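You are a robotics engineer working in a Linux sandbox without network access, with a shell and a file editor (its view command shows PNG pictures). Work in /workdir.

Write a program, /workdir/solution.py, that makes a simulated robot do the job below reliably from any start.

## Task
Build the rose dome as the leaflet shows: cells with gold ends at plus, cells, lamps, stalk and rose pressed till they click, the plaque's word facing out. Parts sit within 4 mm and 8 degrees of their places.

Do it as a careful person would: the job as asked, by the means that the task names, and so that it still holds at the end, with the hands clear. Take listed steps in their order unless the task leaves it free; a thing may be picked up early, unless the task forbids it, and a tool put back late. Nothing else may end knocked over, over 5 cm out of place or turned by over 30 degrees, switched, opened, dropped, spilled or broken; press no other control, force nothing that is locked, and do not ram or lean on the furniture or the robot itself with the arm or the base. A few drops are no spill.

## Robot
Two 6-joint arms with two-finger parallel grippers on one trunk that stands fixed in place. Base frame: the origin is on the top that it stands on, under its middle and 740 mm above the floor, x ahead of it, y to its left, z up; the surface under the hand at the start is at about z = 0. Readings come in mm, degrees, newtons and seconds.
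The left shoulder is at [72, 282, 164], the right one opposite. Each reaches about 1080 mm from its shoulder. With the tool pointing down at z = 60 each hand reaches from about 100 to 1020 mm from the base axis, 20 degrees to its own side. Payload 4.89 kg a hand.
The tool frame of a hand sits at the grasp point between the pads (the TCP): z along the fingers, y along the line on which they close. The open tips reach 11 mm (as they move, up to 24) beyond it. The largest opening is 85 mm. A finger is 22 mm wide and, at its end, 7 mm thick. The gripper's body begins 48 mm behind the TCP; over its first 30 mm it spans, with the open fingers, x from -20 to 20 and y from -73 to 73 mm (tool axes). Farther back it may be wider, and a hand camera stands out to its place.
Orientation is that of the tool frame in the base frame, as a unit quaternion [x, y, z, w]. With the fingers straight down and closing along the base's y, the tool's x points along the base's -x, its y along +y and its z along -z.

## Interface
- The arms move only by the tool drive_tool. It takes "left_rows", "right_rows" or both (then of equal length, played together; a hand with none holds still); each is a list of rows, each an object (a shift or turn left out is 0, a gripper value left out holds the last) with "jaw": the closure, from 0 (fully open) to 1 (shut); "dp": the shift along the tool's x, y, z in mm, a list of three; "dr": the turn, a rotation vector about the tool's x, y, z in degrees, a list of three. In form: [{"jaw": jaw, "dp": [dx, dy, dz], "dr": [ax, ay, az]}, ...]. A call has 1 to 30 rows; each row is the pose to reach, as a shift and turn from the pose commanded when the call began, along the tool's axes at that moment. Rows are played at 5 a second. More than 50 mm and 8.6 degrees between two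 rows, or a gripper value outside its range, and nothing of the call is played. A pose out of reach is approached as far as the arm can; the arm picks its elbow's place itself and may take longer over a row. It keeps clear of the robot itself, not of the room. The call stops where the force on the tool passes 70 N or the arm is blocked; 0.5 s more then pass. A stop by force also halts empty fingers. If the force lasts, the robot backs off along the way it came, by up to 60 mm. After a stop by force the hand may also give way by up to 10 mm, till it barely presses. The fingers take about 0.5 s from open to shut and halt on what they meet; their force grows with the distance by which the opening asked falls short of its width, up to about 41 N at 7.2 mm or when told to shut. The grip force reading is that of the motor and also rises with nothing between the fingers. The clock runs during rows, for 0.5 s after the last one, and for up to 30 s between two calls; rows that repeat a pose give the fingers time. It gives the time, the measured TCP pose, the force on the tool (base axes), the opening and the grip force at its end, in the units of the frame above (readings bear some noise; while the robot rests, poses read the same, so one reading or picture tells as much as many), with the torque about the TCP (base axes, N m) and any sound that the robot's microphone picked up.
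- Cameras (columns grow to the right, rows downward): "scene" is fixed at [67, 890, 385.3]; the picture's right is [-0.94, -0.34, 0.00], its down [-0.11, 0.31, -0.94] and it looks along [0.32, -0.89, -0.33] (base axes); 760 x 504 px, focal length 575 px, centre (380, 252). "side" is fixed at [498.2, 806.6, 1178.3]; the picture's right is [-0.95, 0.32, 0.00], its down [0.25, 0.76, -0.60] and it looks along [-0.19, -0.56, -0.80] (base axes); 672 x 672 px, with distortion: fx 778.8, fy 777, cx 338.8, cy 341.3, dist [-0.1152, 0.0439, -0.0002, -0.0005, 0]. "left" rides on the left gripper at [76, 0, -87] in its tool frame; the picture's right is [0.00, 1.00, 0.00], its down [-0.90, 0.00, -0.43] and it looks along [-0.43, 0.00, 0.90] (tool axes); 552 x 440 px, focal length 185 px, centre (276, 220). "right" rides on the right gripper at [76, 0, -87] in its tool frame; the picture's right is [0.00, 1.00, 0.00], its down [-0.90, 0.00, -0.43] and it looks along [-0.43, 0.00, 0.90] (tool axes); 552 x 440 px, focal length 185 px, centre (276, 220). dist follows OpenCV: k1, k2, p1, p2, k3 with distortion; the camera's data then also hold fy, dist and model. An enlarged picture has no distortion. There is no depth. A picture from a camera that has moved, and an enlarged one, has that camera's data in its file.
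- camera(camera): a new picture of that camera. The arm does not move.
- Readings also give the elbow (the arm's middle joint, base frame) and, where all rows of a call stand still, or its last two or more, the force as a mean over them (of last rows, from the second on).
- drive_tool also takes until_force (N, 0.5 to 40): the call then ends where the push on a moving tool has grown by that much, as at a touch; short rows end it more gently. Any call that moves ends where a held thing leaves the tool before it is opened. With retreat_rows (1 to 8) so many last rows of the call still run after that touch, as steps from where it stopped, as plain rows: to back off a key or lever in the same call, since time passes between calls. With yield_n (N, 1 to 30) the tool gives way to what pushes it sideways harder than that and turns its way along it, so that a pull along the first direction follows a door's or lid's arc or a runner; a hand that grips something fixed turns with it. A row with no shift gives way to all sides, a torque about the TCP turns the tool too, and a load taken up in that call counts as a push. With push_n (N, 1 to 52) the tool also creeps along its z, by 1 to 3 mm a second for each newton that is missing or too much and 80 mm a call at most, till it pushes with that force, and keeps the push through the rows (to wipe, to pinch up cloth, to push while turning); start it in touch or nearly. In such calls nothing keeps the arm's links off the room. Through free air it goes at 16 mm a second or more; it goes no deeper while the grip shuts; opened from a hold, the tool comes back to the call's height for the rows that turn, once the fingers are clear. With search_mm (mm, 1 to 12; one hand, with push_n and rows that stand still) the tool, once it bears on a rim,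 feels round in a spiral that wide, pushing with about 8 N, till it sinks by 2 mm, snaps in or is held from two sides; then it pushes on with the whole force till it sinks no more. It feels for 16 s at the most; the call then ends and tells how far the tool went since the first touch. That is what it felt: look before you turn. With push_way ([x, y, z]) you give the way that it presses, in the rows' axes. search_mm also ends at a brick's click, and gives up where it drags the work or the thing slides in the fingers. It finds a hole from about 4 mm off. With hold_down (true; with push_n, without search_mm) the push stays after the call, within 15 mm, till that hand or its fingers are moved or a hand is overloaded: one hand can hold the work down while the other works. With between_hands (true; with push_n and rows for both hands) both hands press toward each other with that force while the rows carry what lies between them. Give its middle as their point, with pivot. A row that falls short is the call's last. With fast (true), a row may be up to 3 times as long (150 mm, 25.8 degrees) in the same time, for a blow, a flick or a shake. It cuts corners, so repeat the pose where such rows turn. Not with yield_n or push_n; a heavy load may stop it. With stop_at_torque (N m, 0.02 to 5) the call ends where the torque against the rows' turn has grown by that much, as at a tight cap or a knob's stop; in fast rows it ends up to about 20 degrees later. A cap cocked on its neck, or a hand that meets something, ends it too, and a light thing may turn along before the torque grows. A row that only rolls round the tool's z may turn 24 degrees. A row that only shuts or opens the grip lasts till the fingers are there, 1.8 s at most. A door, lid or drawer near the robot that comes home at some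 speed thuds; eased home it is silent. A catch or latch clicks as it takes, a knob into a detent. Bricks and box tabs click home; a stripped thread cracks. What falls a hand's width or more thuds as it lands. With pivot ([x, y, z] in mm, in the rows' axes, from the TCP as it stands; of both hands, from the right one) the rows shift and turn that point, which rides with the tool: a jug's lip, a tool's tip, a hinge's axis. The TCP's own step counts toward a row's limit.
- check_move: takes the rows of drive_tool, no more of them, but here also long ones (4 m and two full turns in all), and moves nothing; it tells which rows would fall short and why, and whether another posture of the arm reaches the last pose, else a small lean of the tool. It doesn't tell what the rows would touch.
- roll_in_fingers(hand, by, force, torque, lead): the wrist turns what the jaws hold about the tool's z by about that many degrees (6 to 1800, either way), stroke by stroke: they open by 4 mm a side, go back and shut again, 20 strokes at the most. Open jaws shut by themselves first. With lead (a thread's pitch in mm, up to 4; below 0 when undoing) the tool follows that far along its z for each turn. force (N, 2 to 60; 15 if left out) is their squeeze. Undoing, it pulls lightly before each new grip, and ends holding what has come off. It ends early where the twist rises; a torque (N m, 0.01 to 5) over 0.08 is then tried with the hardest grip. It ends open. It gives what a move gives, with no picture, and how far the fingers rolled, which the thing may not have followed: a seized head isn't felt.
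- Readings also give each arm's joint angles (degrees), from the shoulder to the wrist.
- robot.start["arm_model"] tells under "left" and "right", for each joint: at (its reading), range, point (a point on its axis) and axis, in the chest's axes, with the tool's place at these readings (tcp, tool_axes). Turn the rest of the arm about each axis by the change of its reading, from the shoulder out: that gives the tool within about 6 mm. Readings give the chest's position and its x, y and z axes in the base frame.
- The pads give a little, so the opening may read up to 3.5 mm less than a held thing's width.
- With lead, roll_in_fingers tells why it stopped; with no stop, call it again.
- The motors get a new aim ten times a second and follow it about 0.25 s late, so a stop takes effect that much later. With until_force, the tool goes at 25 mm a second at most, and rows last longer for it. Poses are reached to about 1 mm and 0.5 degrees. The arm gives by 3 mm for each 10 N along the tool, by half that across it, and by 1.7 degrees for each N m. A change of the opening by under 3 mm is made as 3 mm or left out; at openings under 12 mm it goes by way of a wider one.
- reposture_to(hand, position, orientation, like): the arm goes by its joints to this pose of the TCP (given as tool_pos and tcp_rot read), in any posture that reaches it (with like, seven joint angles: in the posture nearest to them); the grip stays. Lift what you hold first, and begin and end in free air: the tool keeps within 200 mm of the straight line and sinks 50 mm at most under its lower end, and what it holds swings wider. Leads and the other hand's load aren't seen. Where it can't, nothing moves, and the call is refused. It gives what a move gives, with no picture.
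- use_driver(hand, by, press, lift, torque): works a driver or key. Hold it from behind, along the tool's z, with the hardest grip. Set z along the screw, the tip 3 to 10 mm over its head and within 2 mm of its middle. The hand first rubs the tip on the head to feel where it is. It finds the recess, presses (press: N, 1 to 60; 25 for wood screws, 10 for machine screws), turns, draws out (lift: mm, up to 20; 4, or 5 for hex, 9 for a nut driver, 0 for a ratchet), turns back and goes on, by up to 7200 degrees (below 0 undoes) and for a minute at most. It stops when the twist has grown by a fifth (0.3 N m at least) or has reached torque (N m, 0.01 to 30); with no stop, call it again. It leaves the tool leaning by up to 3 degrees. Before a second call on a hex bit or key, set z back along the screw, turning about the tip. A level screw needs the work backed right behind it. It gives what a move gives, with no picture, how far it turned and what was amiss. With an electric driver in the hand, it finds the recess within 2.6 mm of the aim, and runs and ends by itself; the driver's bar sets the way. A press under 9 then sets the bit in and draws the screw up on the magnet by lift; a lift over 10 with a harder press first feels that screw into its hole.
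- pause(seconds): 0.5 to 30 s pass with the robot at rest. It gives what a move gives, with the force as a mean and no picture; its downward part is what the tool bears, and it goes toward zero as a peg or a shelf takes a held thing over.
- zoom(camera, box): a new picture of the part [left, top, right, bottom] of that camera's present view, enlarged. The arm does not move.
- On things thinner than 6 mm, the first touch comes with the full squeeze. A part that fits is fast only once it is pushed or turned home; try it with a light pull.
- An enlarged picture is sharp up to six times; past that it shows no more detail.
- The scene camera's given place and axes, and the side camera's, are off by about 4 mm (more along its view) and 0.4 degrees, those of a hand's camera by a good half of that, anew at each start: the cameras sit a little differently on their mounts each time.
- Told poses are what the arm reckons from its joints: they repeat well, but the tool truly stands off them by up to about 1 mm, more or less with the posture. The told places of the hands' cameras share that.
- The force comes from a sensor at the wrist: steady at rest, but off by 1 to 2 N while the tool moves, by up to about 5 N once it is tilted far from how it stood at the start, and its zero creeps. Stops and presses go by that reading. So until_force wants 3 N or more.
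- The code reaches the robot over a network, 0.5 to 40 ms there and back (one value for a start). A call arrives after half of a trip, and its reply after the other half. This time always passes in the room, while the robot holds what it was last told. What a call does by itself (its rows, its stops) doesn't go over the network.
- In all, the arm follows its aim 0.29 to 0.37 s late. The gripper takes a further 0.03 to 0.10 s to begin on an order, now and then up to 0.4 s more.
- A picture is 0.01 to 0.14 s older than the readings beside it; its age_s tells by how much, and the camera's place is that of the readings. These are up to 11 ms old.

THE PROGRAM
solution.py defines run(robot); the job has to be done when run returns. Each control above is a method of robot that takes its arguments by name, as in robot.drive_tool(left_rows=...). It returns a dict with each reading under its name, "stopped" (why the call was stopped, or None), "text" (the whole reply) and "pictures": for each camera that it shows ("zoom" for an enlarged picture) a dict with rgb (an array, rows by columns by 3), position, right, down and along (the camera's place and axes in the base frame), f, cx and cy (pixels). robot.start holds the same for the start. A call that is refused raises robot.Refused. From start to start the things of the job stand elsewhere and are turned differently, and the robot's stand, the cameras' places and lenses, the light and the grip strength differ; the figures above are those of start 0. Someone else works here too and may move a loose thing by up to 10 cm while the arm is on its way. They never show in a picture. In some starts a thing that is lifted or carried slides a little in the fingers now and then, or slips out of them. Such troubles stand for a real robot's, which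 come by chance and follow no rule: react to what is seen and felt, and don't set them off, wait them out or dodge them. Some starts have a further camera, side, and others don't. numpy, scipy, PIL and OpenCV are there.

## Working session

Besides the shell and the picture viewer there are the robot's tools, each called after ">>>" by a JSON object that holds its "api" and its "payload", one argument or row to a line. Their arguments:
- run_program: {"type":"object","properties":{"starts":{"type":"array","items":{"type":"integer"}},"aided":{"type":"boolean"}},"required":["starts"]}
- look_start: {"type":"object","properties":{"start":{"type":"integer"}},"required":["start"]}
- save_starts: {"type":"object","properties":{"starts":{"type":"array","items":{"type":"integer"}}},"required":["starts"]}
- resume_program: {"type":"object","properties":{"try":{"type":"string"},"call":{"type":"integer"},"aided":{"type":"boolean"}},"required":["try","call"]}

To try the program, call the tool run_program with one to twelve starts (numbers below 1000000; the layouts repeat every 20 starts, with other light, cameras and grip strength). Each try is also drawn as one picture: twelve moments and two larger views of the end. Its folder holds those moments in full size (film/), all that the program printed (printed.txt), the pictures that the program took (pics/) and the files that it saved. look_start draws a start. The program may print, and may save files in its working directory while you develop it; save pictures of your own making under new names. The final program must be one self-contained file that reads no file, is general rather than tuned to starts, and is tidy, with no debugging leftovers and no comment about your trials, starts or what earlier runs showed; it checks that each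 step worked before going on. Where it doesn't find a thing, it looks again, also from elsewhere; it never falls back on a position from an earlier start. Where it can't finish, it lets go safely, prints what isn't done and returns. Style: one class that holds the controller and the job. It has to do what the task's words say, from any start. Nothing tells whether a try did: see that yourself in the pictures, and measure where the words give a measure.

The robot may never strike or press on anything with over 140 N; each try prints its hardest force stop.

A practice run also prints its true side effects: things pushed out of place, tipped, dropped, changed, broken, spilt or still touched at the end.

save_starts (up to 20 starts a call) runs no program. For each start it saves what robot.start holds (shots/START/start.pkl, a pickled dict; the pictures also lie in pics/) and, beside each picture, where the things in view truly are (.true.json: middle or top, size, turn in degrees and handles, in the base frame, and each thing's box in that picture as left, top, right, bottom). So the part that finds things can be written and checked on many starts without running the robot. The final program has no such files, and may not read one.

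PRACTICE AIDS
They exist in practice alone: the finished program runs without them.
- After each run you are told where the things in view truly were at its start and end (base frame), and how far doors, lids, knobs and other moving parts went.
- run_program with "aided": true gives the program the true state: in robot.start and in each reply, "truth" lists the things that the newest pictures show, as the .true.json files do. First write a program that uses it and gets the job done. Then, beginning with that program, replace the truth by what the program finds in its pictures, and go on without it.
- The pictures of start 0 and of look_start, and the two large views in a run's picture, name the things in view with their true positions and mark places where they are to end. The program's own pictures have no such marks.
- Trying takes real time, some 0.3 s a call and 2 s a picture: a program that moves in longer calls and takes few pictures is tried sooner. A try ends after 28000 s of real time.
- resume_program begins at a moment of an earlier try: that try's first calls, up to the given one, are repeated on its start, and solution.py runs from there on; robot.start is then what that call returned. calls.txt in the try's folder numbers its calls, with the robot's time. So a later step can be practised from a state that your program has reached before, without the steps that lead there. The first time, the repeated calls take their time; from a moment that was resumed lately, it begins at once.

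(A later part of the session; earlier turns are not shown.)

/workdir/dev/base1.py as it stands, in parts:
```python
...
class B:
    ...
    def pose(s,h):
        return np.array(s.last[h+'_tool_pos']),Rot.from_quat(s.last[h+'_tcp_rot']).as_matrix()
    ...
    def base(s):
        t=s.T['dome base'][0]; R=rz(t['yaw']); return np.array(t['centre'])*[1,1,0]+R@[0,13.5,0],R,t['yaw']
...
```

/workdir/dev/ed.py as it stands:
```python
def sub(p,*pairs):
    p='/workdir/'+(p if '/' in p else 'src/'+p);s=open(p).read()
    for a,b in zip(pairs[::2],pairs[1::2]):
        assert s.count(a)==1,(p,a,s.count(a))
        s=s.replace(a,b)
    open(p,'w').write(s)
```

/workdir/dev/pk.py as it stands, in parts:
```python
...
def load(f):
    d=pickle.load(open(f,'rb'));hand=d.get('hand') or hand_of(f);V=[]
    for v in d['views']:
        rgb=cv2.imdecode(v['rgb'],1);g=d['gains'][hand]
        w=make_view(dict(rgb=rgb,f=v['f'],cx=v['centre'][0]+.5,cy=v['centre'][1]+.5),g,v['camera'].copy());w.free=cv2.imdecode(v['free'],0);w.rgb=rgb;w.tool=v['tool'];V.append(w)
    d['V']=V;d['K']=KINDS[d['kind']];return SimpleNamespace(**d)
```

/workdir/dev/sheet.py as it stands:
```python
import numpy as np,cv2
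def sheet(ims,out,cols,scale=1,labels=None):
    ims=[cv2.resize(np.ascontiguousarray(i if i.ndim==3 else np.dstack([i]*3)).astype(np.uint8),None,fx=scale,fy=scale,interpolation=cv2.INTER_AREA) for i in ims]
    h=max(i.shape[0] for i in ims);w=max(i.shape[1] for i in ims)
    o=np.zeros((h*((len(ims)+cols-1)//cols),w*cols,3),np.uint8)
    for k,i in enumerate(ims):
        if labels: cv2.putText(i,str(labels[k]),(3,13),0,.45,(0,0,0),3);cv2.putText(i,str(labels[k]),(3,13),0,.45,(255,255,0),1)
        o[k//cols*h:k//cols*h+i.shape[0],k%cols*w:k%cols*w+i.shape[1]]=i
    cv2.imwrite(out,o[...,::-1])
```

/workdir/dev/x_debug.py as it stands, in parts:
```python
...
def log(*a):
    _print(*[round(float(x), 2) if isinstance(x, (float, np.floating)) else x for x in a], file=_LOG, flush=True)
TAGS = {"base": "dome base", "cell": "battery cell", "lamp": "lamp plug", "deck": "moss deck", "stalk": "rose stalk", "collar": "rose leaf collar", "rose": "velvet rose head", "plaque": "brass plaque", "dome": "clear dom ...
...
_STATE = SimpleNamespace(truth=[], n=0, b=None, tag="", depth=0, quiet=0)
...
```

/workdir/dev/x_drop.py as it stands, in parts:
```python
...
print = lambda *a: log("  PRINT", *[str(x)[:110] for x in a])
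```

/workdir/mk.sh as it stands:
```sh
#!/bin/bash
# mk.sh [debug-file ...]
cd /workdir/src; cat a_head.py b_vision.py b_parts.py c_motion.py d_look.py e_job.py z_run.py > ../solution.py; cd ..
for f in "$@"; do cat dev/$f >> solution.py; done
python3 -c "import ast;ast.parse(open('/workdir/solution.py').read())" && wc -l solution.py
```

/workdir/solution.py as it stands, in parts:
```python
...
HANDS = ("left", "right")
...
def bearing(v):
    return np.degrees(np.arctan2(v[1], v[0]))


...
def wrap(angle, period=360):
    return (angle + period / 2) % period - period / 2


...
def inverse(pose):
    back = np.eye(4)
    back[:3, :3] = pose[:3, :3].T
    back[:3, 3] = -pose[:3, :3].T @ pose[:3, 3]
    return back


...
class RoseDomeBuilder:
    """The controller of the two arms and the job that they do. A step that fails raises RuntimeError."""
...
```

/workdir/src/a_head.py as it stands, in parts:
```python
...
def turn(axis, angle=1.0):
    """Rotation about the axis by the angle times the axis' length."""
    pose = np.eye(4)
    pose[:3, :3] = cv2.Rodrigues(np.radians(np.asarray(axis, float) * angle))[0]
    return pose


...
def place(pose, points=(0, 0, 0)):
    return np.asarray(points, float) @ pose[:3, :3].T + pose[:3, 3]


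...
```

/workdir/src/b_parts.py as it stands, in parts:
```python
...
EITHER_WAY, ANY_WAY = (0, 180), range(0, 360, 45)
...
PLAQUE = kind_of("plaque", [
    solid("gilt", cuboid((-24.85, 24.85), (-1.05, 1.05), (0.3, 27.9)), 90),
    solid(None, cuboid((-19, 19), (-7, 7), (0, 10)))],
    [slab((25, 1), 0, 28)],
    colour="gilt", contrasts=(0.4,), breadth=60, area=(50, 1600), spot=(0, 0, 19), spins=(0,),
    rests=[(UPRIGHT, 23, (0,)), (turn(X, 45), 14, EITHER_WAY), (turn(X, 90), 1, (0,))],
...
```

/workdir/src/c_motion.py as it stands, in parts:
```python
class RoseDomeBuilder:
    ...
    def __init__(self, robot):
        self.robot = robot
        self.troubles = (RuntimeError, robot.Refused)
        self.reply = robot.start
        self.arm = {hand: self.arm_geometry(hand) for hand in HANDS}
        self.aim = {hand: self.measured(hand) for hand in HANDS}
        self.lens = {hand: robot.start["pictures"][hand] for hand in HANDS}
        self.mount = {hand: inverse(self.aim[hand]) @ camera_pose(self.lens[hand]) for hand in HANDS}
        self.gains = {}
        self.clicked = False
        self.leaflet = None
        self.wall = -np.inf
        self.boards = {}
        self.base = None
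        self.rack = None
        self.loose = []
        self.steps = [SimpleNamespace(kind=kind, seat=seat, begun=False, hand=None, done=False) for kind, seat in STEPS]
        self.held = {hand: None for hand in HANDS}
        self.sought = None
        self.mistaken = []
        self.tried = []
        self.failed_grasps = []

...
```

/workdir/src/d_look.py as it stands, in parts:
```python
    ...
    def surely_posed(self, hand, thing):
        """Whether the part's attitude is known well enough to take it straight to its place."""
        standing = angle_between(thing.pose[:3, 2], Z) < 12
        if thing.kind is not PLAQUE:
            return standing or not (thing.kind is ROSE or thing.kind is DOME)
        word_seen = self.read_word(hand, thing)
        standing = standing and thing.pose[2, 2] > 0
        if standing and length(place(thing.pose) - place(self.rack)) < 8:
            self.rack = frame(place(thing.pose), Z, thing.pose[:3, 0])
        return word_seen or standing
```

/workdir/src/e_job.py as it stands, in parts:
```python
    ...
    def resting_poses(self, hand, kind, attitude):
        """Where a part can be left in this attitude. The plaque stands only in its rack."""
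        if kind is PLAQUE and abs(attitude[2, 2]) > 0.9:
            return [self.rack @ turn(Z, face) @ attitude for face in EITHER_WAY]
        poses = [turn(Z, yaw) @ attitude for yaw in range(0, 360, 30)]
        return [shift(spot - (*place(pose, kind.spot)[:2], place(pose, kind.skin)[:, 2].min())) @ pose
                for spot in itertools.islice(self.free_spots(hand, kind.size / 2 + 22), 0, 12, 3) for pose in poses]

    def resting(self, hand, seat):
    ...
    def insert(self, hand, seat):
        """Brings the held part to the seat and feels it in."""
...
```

View /workdir/runs/052_start145/film.png

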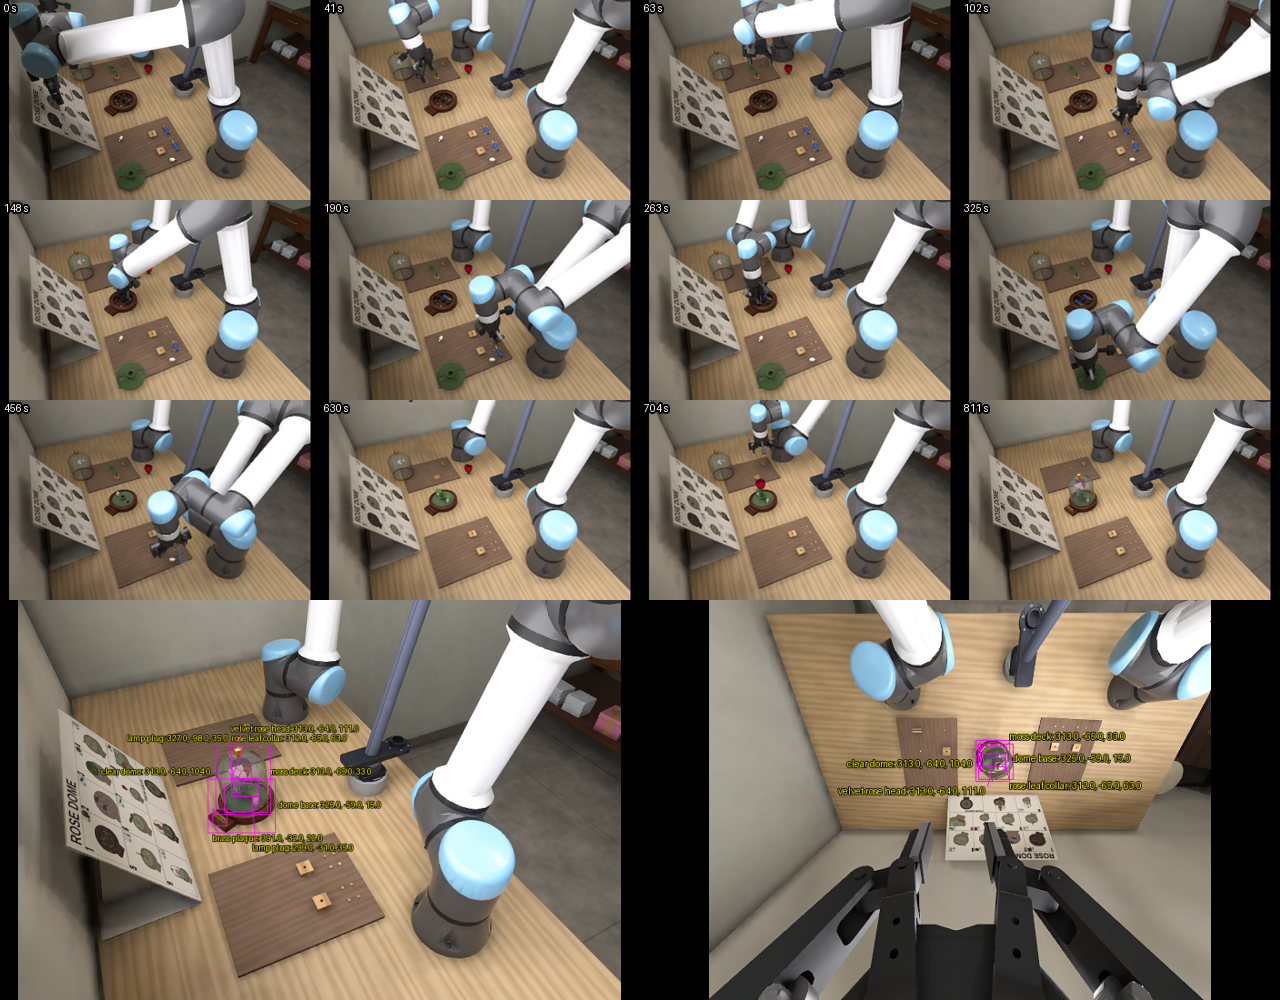

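```bash
cd /workdir; grep -n -i -E "read_word" runs/041_start65/log.txt runs/049_start125/log.txt runs/050_start125/log.txt| cut -c1-220; python3 dev/js.py 4 0.6 'runs/052_start145/v*read_word*.jpg' 'runs/052_start146/v*read_word*.jpg' 'runs/041_start65/v*read_word*.jpg' 'runs/052_start147/v*read_word*.jpg' 'runs/052_start145/v*in_place_plaque*.jpg'; cat dev/js.py
```

```text
runs/049_start125/log.txt:731:  #1467 read_word plaque sup 0.98 moved [-0.1  0.1 -0.1] [0.1 0.1 0. ] [ 205.  -370.1   22. ] err [-0.  -0.1  0. ] tilt 0.4/0 dyaw 180.0
runs/049_start125/log.txt:732:  #1467 read_word plaque sup 0.95 moved [-0.1  0.  -0. ] [ 0.1  0.1 -0. ] [ 205.  -370.1   22.1] err [ 0.  -0.1  0.1] tilt 0.4/0 dyaw 179.9
runs/049_start125/log.txt:765:  #1541 read_word plaque sup 0.98 moved [-0.  -0.7 -0.5] [0.2 0.1 0.1] [ 336.1 -208.3    9. ] err [0.1 0.7 1. ] tilt 118.6/119 dyaw -179.5
runs/049_start125/log.txt:766:  #1541 read_word plaque sup 0.93 moved [-0.1 -0.  -0.1] [ 0.2  0.1 -0. ] [ 336.1 -208.3    8.2] err [0.1 0.7 0.2] tilt 118.6/119 dyaw -179.5
runs/049_start125/log.txt:798:  #1597 read_word plaque sup 0.98 moved [ 0.3 -0.1  0. ] [-0.1  0.1  0. ] [ 205.3 -370.2   22.1] err [ 0.3 -0.2  0.1] tilt 0.4/180 dyaw -0.2
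runs/049_start125/log.txt:799:  #1597 read_word plaque sup 0.94 moved [ 0.2 -0.1 -0.1] [-0.4  0.  -0. ] [ 205.3 -370.3   22. ] err [ 0.3 -0.3  0. ] tilt 0.1/180 dyaw -0.3
runs/050_start125/log.txt:430:  #605 read_word plaque sup 0.98 moved [-0.1  0.3 -0.3] [0.1 0.1 0. ] [ 204.8 -370.2   22.3] err [-0.2 -0.2  0.3] tilt 0.5/0 dyaw -179.9
runs/050_start125/log.txt:431:  #605 read_word plaque sup 0.94 moved [-0.1  0.1 -0. ] [0.1 0.1 0. ] [ 205.1 -370.2   22.5] err [ 0.1 -0.2  0.5] tilt 0.5/0 dyaw -179.9
runs/050_start125/log.txt:464:  #677 read_word plaque sup 0.98 moved [ 0.2 -0.5 -0.4] [ 0.2 -0.   0. ] [ 335.6 -208.1    8.5] err [ 0.6 -0.1  0.5] tilt 120.2/121 dyaw 179.9
runs/050_start125/log.txt:465:  #677 read_word plaque sup 0.94 moved [ 0.   0.  -0.1] [ 0.2 -0.  -0. ] [ 335.5 -208.1    7.9] err [ 0.5 -0.1 -0.1] tilt 120.2/121 dyaw 179.9
runs/050_start125/log.txt:488:  #715 read_word plaque sup 1.0 moved [ 0.   0.3 -0.1] [-0.1  0.1  0.1] [ 205.1 -370.1   22.1] err [ 0.1 -0.1  0.1] tilt 0.6/180 dyaw -0.1
runs/050_start125/log.txt:489:  #715 read_word plaque sup 0.96 moved [0.  0.  0.1] [0.1 0.1 0. ] [ 205.3 -370.1   22.2] err [ 0.3 -0.1  0.2] tilt 0.8/180 dyaw -0.1
import sys,glob,cv2,os
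sys.path.insert(0,'/workdir/dev')
from sheet import sheet
# js.py cols scale patterns...
cols,scale=int(sys.argv[1]),float(sys.argv[2])
fs=sorted(f for p in sys.argv[3:] for f in glob.glob(p))
ims=[];labs=[]
for f in fs:
    im=cv2.imread(f)[...,::-1]
    n=max(1,round(im.shape[1]/552))
    w=im.shape[1]//n
    for k in range(n): ims.append(im[:,k*w:(k+1)*w]);labs.append((os.path.dirname(f).split('start')[-1]+' ' if '/' in f else '')+os.path.basename(f)[1:-4])
sheet(ims,'/tmp/a.png',cols,scale,labs)
```

View /tmp/a.png

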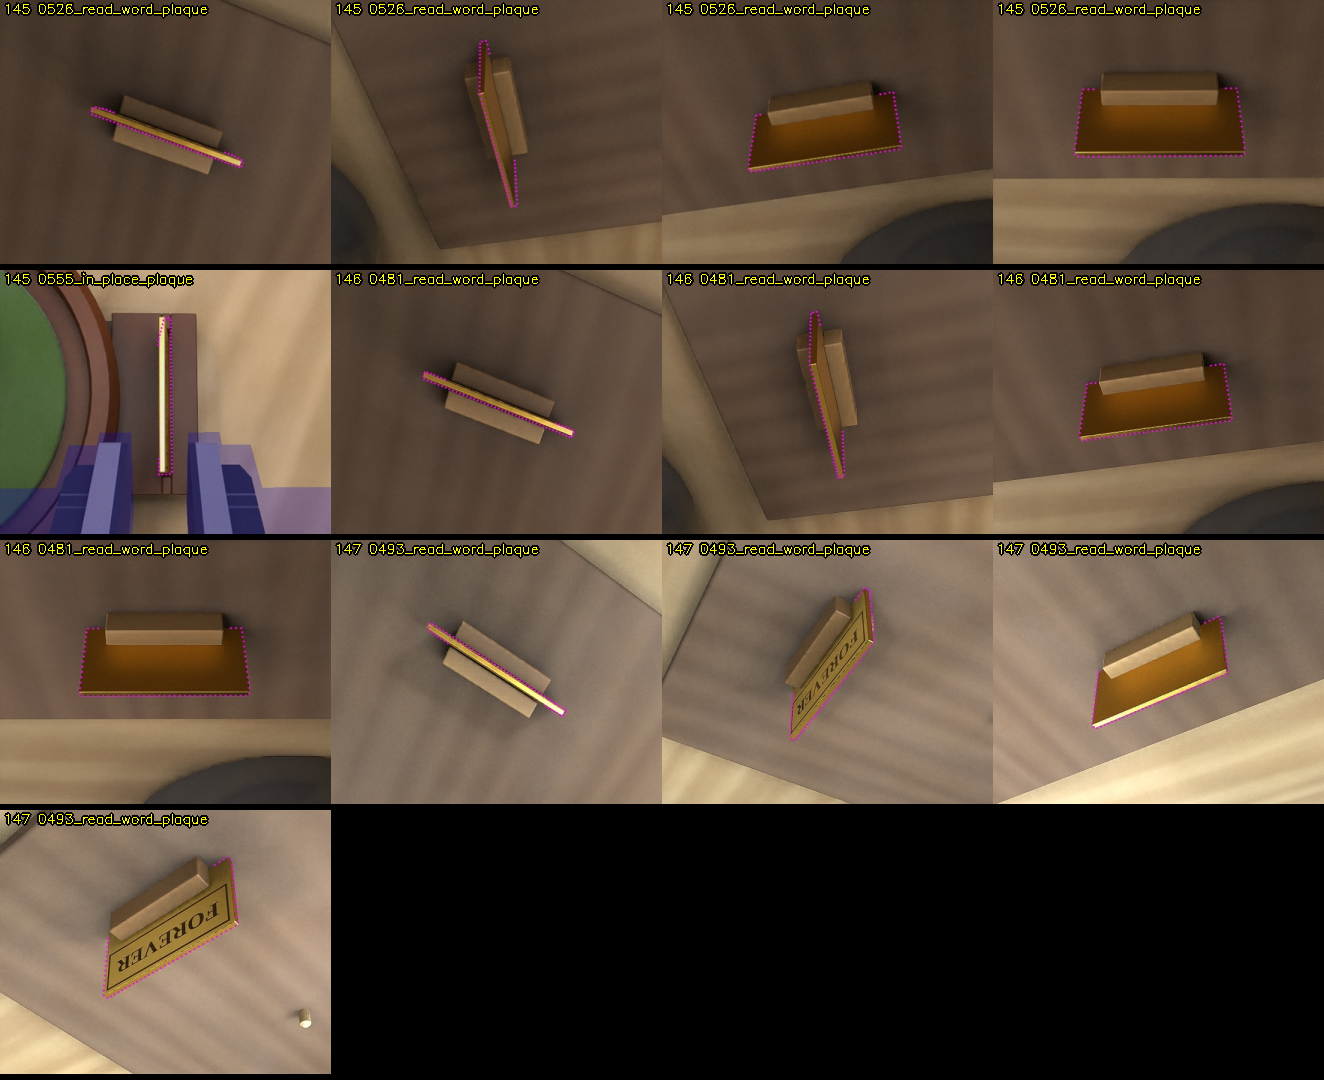

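```bash
cd /workdir; for r in 049_start125 050_start125; do grep -v -E "^    (#|check)|^  -> [a-z]+\[|update_things" runs/$r/log.txt | awk '/fetch plaque/{f=1} f' | grep -v refit_base | cut -c1-190 | head -60; echo; done
```

```text
#1448 t1713 r1423 fetch plaque
  #1464 examine plaque sup 0.95 moved [ 0.4 -1.2  0.4] [-0.   0.2  0.2] [ 205.  -370.    22.1] err [ 0.  -0.   0.1] tilt 0.3/0 dyaw 180.0
  #1464 examine plaque sup 0.95 moved [ 0.  0. -0.] [-0. -0. -0.] [ 205.  -370.    22.1] err [ 0.  -0.   0.1] tilt 0.3/0 dyaw 179.9
  #1467 read_word plaque sup 0.98 moved [-0.1  0.1 -0.1] [0.1 0.1 0. ] [ 205.  -370.1   22. ] err [-0.  -0.1  0. ] tilt 0.4/0 dyaw 180.0
  #1467 read_word plaque sup 0.95 moved [-0.1  0.  -0. ] [ 0.1  0.1 -0. ] [ 205.  -370.1   22.1] err [ 0.  -0.1  0.1] tilt 0.4/0 dyaw 179.9
#1467 t1733 r1437 direct_grasp right plaque  
  -> price 5.1 open 14 tilt 36 az 90
#1469 t1733 r1437 pick right plaque plaque
  #1473 pick plaque sup 0.91 moved [ 0.2 -0.3  0. ] [ 0.2 -0.   0.2] [ 204.7 -370.2   22.1] err [-0.3 -0.2  0.1] tilt 0.1/0 dyaw 0.1
#1477 t1752 r1448 insert right 
  @@ DROP carry plaque ['[-143.3   35.4    7.7] r148 tilt 119']
  !! insert let fall on purpose: plaque
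  !! fetch let fall on purpose: plaque
  PRINT Trying again: let fall on purpose: plaque
#1485 t1757 r1455 recover plaque
#1487 t1764 r1457 fetch plaque
#1503 t1778 r1466 search_base plaque
  #1514 search_base plaque sup 0.0 moved [ 0. -0.  0.] [0. 0. 0.] [392.1 -30.2  23.3] err [ 56.1 178.8  15.3] tilt 2.5/119 dyaw -64.3
  #1523 examine plaque sup 0.88 moved [-1.1  6.8  5.8] [69.2  0.5  4.3] [ 336.1 -208.5    8.4] err [0.1 0.5 0.4] tilt 118.9/119 dyaw 0.5
  #1523 examine plaque sup 0.92 moved [-0.  0.  0.] [-0. -0. -0.] [ 336.1 -208.4    8.3] err [0.1 0.6 0.3] tilt 118.9/119 dyaw 0.6
#1523 t1800 r1480 fetch plaque
  #1538 examine plaque sup 0.94 moved [-0.8  6.5  5.9] [69.5  0.4  5.5] [ 336.2 -208.2    8.1] err [0.2 0.8 0.1] tilt 118.8/119 dyaw 0.6
  #1538 examine plaque sup 0.92 moved [-0. -0. -0.] [-0.1  0.  -0. ] [ 336.1 -208.3    8.5] err [0.1 0.7 0.5] tilt 60.9/119 dyaw -179.6
  #1541 read_word plaque sup 0.98 moved [-0.  -0.7 -0.5] [0.2 0.1 0.1] [ 336.1 -208.3    9. ] err [0.1 0.7 1. ] tilt 118.6/119 dyaw -179.5
  #1541 read_word plaque sup 0.93 moved [-0.1 -0.  -0.1] [ 0.2  0.1 -0. ] [ 336.1 -208.3    8.2] err [0.1 0.7 0.2] tilt 118.6/119 dyaw -179.5
#1542 t1819 r1494 pick right plaque plaque
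  #1545 pick plaque sup 0.95 moved [ 0.4 -0.1  0.2] [ 0.1 -0.4  0.2] [ 335.9 -208.1    7.9] err [-0.1  0.9 -0.1] tilt 118.9/119 dyaw 0.1
#1549 t1832 r1503 set_down right 
  #1553 check_grip plaque sup 1.0 moved [0.5 0.  0.3] [-0.3  1.3  0.5] [ 205.2 -369.8   51.5] err [-0.8  0.2  0.5] tilt 179.0/178 dyaw 0.4
  taps plaque 10 [-1.4 -0.3  0.5] True
#1575 t1874 r1548 let_go right 
#1578 t1879 r1552 fetch plaque
  #1594 examine plaque sup 0.97 moved [ 0.5 -1.1  0.3] [-0.4 -0.4 -0.1] [ 205.2 -370.5   22.1] err [ 0.2 -0.5  0.1] tilt 0.5/180 dyaw -0.3
  #1594 examine plaque sup 0.93 moved [-0.   0.1 -0.1] [ 0.5  0.  -0. ] [ 205.3 -370.5   22. ] err [ 0.3 -0.5  0. ] tilt 0.2/180 dyaw 179.7
  #1597 read_word plaque sup 0.98 moved [ 0.3 -0.1  0. ] [-0.1  0.1  0. ] [ 205.3 -370.2   22.1] err [ 0.3 -0.2  0.1] tilt 0.4/180 dyaw -0.2
  #1597 read_word plaque sup 0.94 moved [ 0.2 -0.1 -0.1] [-0.4  0.  -0. ] [ 205.3 -370.3   22. ] err [ 0.3 -0.3  0. ] tilt 0.1/180 dyaw -0.3
#1597 t1900 r1565 direct_grasp right plaque  
  -> price 5.0 open 14 tilt 36 az 90
#1599 t1900 r1566 pick right plaque plaque
  #1603 pick plaque sup 0.83 moved [-0.4  0.   0. ] [0. 0. 0.] [ 205.3 -370.1   22.1] err [ 0.3 -0.1  0.1] tilt 0.5/180 dyaw 179.7
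#1607 t1918 r1577 insert right 
  #1616 check_grip plaque sup 0.64 moved [ 0.2 -0.   0.1] [-0. -0.  0.] [392.8 -29.9  50.3] err [-0.2  0.1  0.3] tilt 2.7/177 dyaw 179.5
  taps plaque 2 [-0.6 -0.1  0.1] True
  went_in plaque touch 0.03 end [-0.2 -0.1  0. ] F 2.1  True
#1622 t1938 r1600 leave right
#1623 t1940 r1603 let_go right 14
#1626 t1945 r1611 secure plaque
  #1628 in_place plaque sup 0.77 moved [0.1 0.  0. ] [-0.8 -1.1 -0.2] [392.  -30.2  20.1] err [-1.  -0.2  0.1] tilt 3.5/179 dyaw 179.5
  @@ ok plaque
#1628 t1945 r1612 fetch dome
  #1643 examine dome sup 0.67 moved [ 0.3 -1.3  1.8] [-0.2  0.4  1.8] [ 450.1 -378.9   87.7] err [ 0.1  0.1 -0.3] tilt 0.1/0
  #1643 examine dome sup 0.68 moved [-0.  0. -0.] [0.  0.  0.1] [ 450.1 -378.9   87.7] err [ 0.1  0.1 -0.3] tilt 0.1/0
#1643 t1960 r1624 direct_grasp right dome  
  -> price 0.0 open 33.5 tilt 0 az -15
#1645 t1960 r1624 pick right dome dome
  #1648 pick dome sup 0.59 moved [-0.5  0.6  0.3] [0.1 0.3 0. ] [ 450.  -378.5   88. ] err [-0.   0.5 -0. ] tilt 0.3/0
#1652 t1973 r1633 insert right 
  @@ DROP rim dome ['[ -0.7  -2.7 108.4] r3 tilt 1']
  !! insert let fall on purpose: dome
  !! fetch let fall on purpose: dome

#586 t726 r778 fetch plaque
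  #602 examine plaque sup 0.92 moved [ 1.1 -0.2  0.6] [-0.1  0.4  0.3] [ 205.1 -370.1   22.5] err [ 0.1 -0.1  0.5] tilt 0.5/0 dyaw -180.0
  #602 examine plaque sup 0.94 moved [ 0. -0. -0.] [-0. -0. -0.] [ 205.1 -370.1   22.5] err [ 0.1 -0.1  0.5] tilt 0.4/0 dyaw 0.0
  #605 read_word plaque sup 0.98 moved [-0.1  0.3 -0.3] [0.1 0.1 0. ] [ 204.8 -370.2   22.3] err [-0.2 -0.2  0.3] tilt 0.5/0 dyaw -179.9
  #605 read_word plaque sup 0.94 moved [-0.1  0.1 -0. ] [0.1 0.1 0. ] [ 205.1 -370.2   22.5] err [ 0.1 -0.2  0.5] tilt 0.5/0 dyaw -179.9
#605 t746 r795 direct_grasp right plaque  
  -> price 5.1 open 14 tilt 36 az 90
#607 t746 r796 pick right plaque plaque
  #611 pick plaque sup 0.94 moved [ 0.  -0.4 -0. ] [ 0.2 -0.   0.2] [ 204.7 -370.1   22.5] err [-0.3 -0.1  0.5] tilt 0.2/0 dyaw 0.2
#615 t765 r812 insert right 
  @@ DROP carry plaque ['[-140.9   36.5    8. ] r146 tilt 121']
  !! insert let fall on purpose: plaque
  !! fetch let fall on purpose: plaque
  PRINT Trying again: let fall on purpose: plaque
#623 t770 r823 recover plaque
#625 t777 r825 fetch plaque
#641 t790 r837 search_base plaque
  #650 search_base plaque sup 0.0 moved [ 0. -0.  0.] [0. 0. 0.] [392.3 -30.6  22.9] err [ 57.3 177.4  14.9] tilt 2.5/121 dyaw -67.0
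  #659 examine plaque sup 0.89 moved [-0.9  7.   6.1] [72.1  0.3  6.6] [ 335.4 -208.1    8. ] err [ 0.4 -0.1 -0. ] tilt 120.6/121 dyaw -0.1
  #659 examine plaque sup 0.91 moved [ 0. -0.  0.] [-0. -0.  0.] [ 335.4 -208.1    8. ] err [ 0.4 -0.1 -0. ] tilt 120.6/121 dyaw -0.1
#659 t811 r855 fetch plaque
  #674 examine plaque sup 0.28 moved [-1.5  0.9 -1.1] [ 9.9  6.1 -8.7] [ 335.3 -209.    12.8] err [ 0.3 -1.   4.8] tilt 60.4/121 dyaw -1.2
  #674 examine plaque sup 0.91 moved [-0.  0.  0.] [-0. -0. -0.] [ 335.5 -208.1    7.9] err [ 0.5 -0.1 -0.1] tilt 120.4/121 dyaw -0.1
  #677 read_word plaque sup 0.98 moved [ 0.2 -0.5 -0.4] [ 0.2 -0.   0. ] [ 335.6 -208.1    8.5] err [ 0.6 -0.1  0.5] tilt 120.2/121 dyaw 179.9
  #677 read_word plaque sup 0.94 moved [ 0.   0.  -0.1] [ 0.2 -0.  -0. ] [ 335.5 -208.1    7.9] err [ 0.5 -0.1 -0.1] tilt 120.2/121 dyaw 179.9
#678 t830 r873 pick right plaque plaque
  #681 pick plaque sup 0.92 moved [ 0.5 -0.   0.2] [ 0.1 -0.2  0.1] [ 335.1 -207.9    7.8] err [ 0.1  0.1 -0.2] tilt 120.4/121 dyaw -0.4
#685 t843 r885 set_down right 
  #689 check_grip plaque sup 1.0 moved [ 0.4 -0.   0.2] [-0.   0.6  0.1] [ 205.  -369.9   52.5] err [-0.   0.1  0.5] tilt 179.4/178 dyaw -0.0
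  taps plaque 1 [-0.7 -0.1 -0. ] True
#693 t856 r904 let_go right 
#696 t861 r911 fetch plaque
  #712 examine plaque sup 0.95 moved [ 0.6 -0.7  0.4] [-0.6 -0.5 -0.1] [ 205.3 -370.1   22.1] err [ 0.3 -0.1  0.1] tilt 0.7/180 dyaw -0.1
  #712 examine plaque sup 0.95 moved [-0. -0. -0.] [-0. -0. -0.] [ 205.3 -370.2   22.1] err [ 0.3 -0.2  0.1] tilt 0.7/180 dyaw -0.1
  #715 read_word plaque sup 1.0 moved [ 0.   0.3 -0.1] [-0.1  0.1  0.1] [ 205.1 -370.1   22.1] err [ 0.1 -0.1  0.1] tilt 0.6/180 dyaw -0.1
  #715 read_word plaque sup 0.96 moved [0.  0.  0.1] [0.1 0.1 0. ] [ 205.3 -370.1   22.2] err [ 0.3 -0.1  0.2] tilt 0.8/180 dyaw -0.1
#715 t881 r928 direct_grasp right plaque  
  -> price 5.0 open 14 tilt 36 az 90
#717 t881 r928 pick right plaque plaque
  #721 pick plaque sup 0.79 moved [-0.1 -0.3  0. ] [ 0.  -0.  -0.1] [ 205.1 -370.1   22.1] err [ 0.1 -0.1  0.1] tilt 0.7/180 dyaw 179.8
#725 t900 r944 insert right 
  #734 check_grip plaque sup 0.49 moved [ 0.2 -0.5  0.1] [ 0.3 -0.2 -0.6] [391.6 -30.4  49.9] err [-0.4 -0.4 -0.1] tilt 2.8/177 dyaw -179.3
  taps plaque 2 [-0.4  0.1  0.3] True
  went_in plaque touch 0.25 end [-0.5 -0.1  0.2] F 0.6  True
#740 t920 r976 leave right
#741 t922 r980 let_go right 14
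#744 t927 r991 secure plaque
  #746 in_place plaque sup 0.77 moved [0.5 0.8 0. ] [ 0.  -0.7 -0. ] [392.1 -30.1  19.7] err [-0.9 -0.1 -0.3] tilt 2.6/179 dyaw 179.9
  @@ ok plaque
#746 t927 r992 fetch dome
  #761 examine dome sup 0.66 moved [ 0.3 -0.4  2.5] [-0.2  0.5 -0.9] [ 450.3 -378.9   87.9] err [ 0.3  0.1 -0.1] tilt 0.1/0
  #761 examine dome sup 0.67 moved [0. 0. 0.] [ 0. -0. -3.] [ 450.3 -378.9   88. ] err [ 0.3  0.1 -0. ] tilt 0.1/0
#761 t942 r1008 direct_grasp right dome  
  -> price 0.0 open 33.5 tilt 0 az -15
#763 t942 r1009 pick right dome dome
  #766 pick dome sup 0.59 moved [-0.7  0.2  0.1] [ 0.   0.2 -0. ] [ 449.9 -378.7   88. ] err [-0.1  0.3  0. ] tilt 0.1/0
#770 t955 r1020 insert right 
  #778 check_grip dome sup 0.73 moved [-0.3  0.2 -0.6] [0.  0.2 0. ] [314.2 -63.9 234.7] err [-0.8  0.1  0.7] tilt 0.6/1
  taps dome 1 [ 0.1 -0.5  0.5] True
  went_in dome touch 0.48 end [ 0.5 -1.   0.5] F -1.6  True
```

```bash
cd /workdir; cat > /tmp/e.py <<'E'
import sys; sys.path.insert(0,'/workdir/dev')
from ed import sub
sub('/workdir/src/c_motion.py', '''        self.rack = None
''', '''        self.rack = None
        self.word_known = True
''')
sub('/workdir/src/d_look.py', '''        """Whether the part's attitude is known well enough to take it straight to its place."""''',
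'''        """Whether the part's attitude is known well enough to take it straight to its place.

        A plaque whose blank side alone can be seen counts as upright only while it has stood upright all along.
        """''',
'''        return word_seen or standing''','''        self.word_known = word_seen or (standing and self.word_known)
        return self.word_known''')
sub('/workdir/src/e_job.py', '''        """Where a part can be left in this attitude. The plaque stands only in its rack."""
        if kind is PLAQUE and abs(attitude[2, 2]) > 0.9:
            return [self.rack @ turn(Z, face) @ attitude for face in EITHER_WAY]''',
'''        """Where a part can be left in this attitude.

        The plaque stands only in its rack. Unless it is known to be upright, its word goes to the far side, where it can be read.
        """
        if kind is PLAQUE and abs(attitude[2, 2]) > 0.9:
            poses = [self.rack @ turn(Z, face) @ attitude for face in EITHER_WAY]
            return [pose for pose in poses if pose[0, 1] < 0 or (self.word_known and pose[2, 2] > 0)]''')
E
cat dev/ed.py; python3 /tmp/e.py; cat dev/x_drop.py; cat dev/ds.sh; python3 - <<'E'
import json,glob
out=[]
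for f in sorted(glob.glob('/workdir/shots/*/pics/*true.json')):
    T=json.load(open(f)); T=T if isinstance(T,list) else T.get('things',T)
    for t in T:
        if 'plaque' in t['name']: out.append((int(f.split('/')[3]),t['centre'][0],t['yaw'],t.get('tilt')))
print(sorted(set(out)))
E
```

```text
def sub(p,*pairs):
    p='/workdir/'+(p if '/' in p else 'src/'+p);s=open(p).read()
    for a,b in zip(pairs[::2],pairs[1::2]):
        assert s.count(a)==1,(p,a,s.count(a))
        s=s.replace(a,b)
    open(p,'w').write(s)
# ======== development only: parts are let fall on purpose, to practise the recovery ========
import os as _os
_N = int(_os.getcwd().split("start")[-1])
_MODES = ("hover", "overhead", "lift", "carry", "rim")
_DROP = SimpleNamespace(step=None, mode=None)
ATTEMPTS = 9
def _tell(b, kind, what):
    b.robot.camera(camera="scene"); T = list(_STATE.truth)
    for c in HANDS:
        b.robot.camera(camera=c); T += _STATE.truth
    seen = {(tuple(t["centre"]), t["tilt"], t["yaw"]) for t in T if t["name"] == TAGS[kind.name]}
    log("  @@", what, kind.name, ["%s r%.0f tilt %s" % (place(inverse(b.base.pose), c), length(place(inverse(b.base.pose), c)[:2]), tilt) for c, tilt, _ in seen])
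def _drop(b, hand, poses=None, first=0):
    kind = b.held[hand].kind; mode, _DROP.mode = _DROP.mode, None
    poses = poses or [b.aim[hand]] * 4
    jaw = float(np.clip(1 - (b.width(hand) + 14) / WIDEST, 0, 1))
    rows = [dict(r, jaw=jaw) if i >= first else r for i, r in enumerate(b.rows(hand, poses))]
    b.reply = b.robot.drive_tool(**{hand + "_rows": rows}); b.aim[hand] = b.measured(hand)
    b.robot.pause(seconds=3); b.held[hand] = None
    _tell(b, kind, "DROP " + mode)
    raise RuntimeError("let fall on purpose: " + kind.name)
_co = RoseDomeBuilder.carry_out
def _c(self, step):
    i = next(k for k, s in enumerate(self.steps) if s is step)
    if getattr(step, "seen", False): log("  @@ look back", step.kind.name); return _co(self, step)
    step.seen = True
    _DROP.mode = PLAN(i, step.kind.name)
    try: _co(self, step); log("  @@ ok", step.kind.name)
    except RuntimeError as e:
        log("  @@ FAILED", e); _tell(self, step.kind, "left")
        if step.kind in (DECK, STALK): raise
RoseDomeBuilder.carry_out = _c
_hv = RoseDomeBuilder.hover
def _h(self, hand, seat):
    held = self.held[hand]
    if _DROP.mode == "lift": _drop(self, hand)
    if _DROP.mode in ("carry", "overhead"):
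        way = self.placing(hand, held, self.base.pose @ seat)
        route = self.route(hand, raised(way.poses[0], OVERHEAD), self.width(hand))
        if route and _DROP.mode == "carry" and len(route) > 7:
            n = len(route) // 2
            if n > 3: self.drive(hand, route[:n - 3])
            _drop(self, hand, route[max(0, n - 3):n + 3], 2)
        if route: self.drive(hand, route + [route[-1]]); _drop(self, hand)
    way = _hv(self, hand, seat)
    if _DROP.mode == "hover": self.move(hand, shift(2, 2, 0) @ self.aim[hand]); _drop(self, hand)
    if _DROP.mode == "rim":
        self.move(hand, shift(2.5, 2.5, 0) @ raised(way.tool, held.kind.entry + 5), step=5, until_force=4); _drop(self, hand)
    return way
RoseDomeBuilder.hover = _h
PLAN = lambda i, name: _MODES[(i + _N) % 5] if name in ("collar", "rose", "plaque") else None
print = lambda *a: log("  PRINT", *[str(x)[:110] for x in a])
#!/bin/bash
for d in /workdir/runs/$1*; do echo "== ${d##*/}"; grep -E "@@|PRINT| drag (left|right)" $d/log.txt | grep -v -E "on purpose|look back" | sed -E 's/^#[0-9]+ t[0-9]+ r[0-9]+//' | uniq -c | sed 's/  */ /g; s/PRINT Trying again: //; s/stopped: stopped in row.*left the tool.*/SLIP/' | cut -c1-130 | awk '/DROP/{if(d)print d; d=$0; next} /@@ ok/{if(n)print; else c++; n=0; d=""; next} {if(d)print d; d=""; print; n=1} END{print c " clean"}'; done
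[(0, 255.0, -90.0, 0), (2, 255.0, -90.0, 0), (3, 255.0, -90.0, 0), (4, 221.0, -92.0, 0), (5, 205.0, -90.0, 0), (6, 214.0, -91.0, 0), (7, 249.0, -90.0, 0), (8, 250.0, -84.0, 0), (9, 259.0, -90.0, 0), (10, 230.0, -102.0, 0), (11, 232.0, -86.0, 0), (12, 252.0, -80.0, 0), (13, 262.0, -91.0, 0), (14, 182.0, -94.0, 0), (15, 255.0, -90.0, 0), (16, 255.0, -91.0, 0), (17, 255.0, -90.0, 0), (18, 244.0, -88.0, 0), (19, 210.0, -88.0, 0)]Traceback (most recent call last):
  File "/tmp/e.py", line 3, in <module>
    sub('/workdir/src/c_motion.py', '''        self.rack = None
    ~~~^^^^^^^^^^^^^^^^^^^^^^^^^^^^^^^^^^^^^^^^^^^^^^^^^^^^^^^^
    ''', '''        self.rack = None
    ^^^^^^^^^^^^^^^^^^^^^^^^^^^^^^^^
            self.word_known = True
            ^^^^^^^^^^^^^^^^^^^^^^
    ''')
    ^^^^
  File "/workdir/dev/ed.py", line 2, in sub
    p='/workdir/'+(p if '/' in p else 'src/'+p);s=open(p).read()
                                                  ~~~~^^^
FileNotFoundError: [Errno 2] No such file or directory: '/workdir//workdir/src/c_motion.py'
```

```bash
cd /workdir; sed -i "s#'/workdir/src/#'#" /tmp/e.py; python3 /tmp/e.py; cat dev/x_topple.py | head -12; cat > dev/x_plaque.py <<'E'
# ======== development only: the plaque alone, let fall ========
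_c2 = RoseDomeBuilder.carry_out
def _only(self, step):
    if step.kind is not PLAQUE: return
    _c2(self, step)
    for c in ("scene",) + HANDS:
        self.robot.camera(camera=c)
        for t in _STATE.truth:
            if t["name"] == TAGS["plaque"]: log("  @@ END", place(inverse(self.base.pose), t["centre"]), "tilt", t["tilt"], "dyaw", wrap(t["yaw"] - bearing(self.base.pose[:3, 0]))); return
RoseDomeBuilder.carry_out = _only
PLAN = lambda i, name: ("carry", "lift", "overhead", "carry", "hover")[_N // 20 % 5]
ATTEMPTS = 10
E
./mk.sh x_debug.py x_drop.py x_plaque.py; cd /tmp/w_start1 && python3 -c "exec(open('/workdir/solution.py').read())"
```

```text
_co2 = RoseDomeBuilder.carry_out
def _c2(self, step):
    if step.kind is DOME: _co2(self, step)
RoseDomeBuilder.carry_out = _c2
_h0 = RoseDomeBuilder.hover
def _h2(self, hand, seat):
    if _DROP.mode == "topple":
        held = self.held[hand]
        for spot in self.free_spots(hand, 62):
            for k in range(12):
                az = 83 * _N + 30 * k
                if self.gaps(np.array([spot + d * heading(az) + 66 * Z for d in (60, 120, 170)])).min() < 45: continue
1763 solution.py
```

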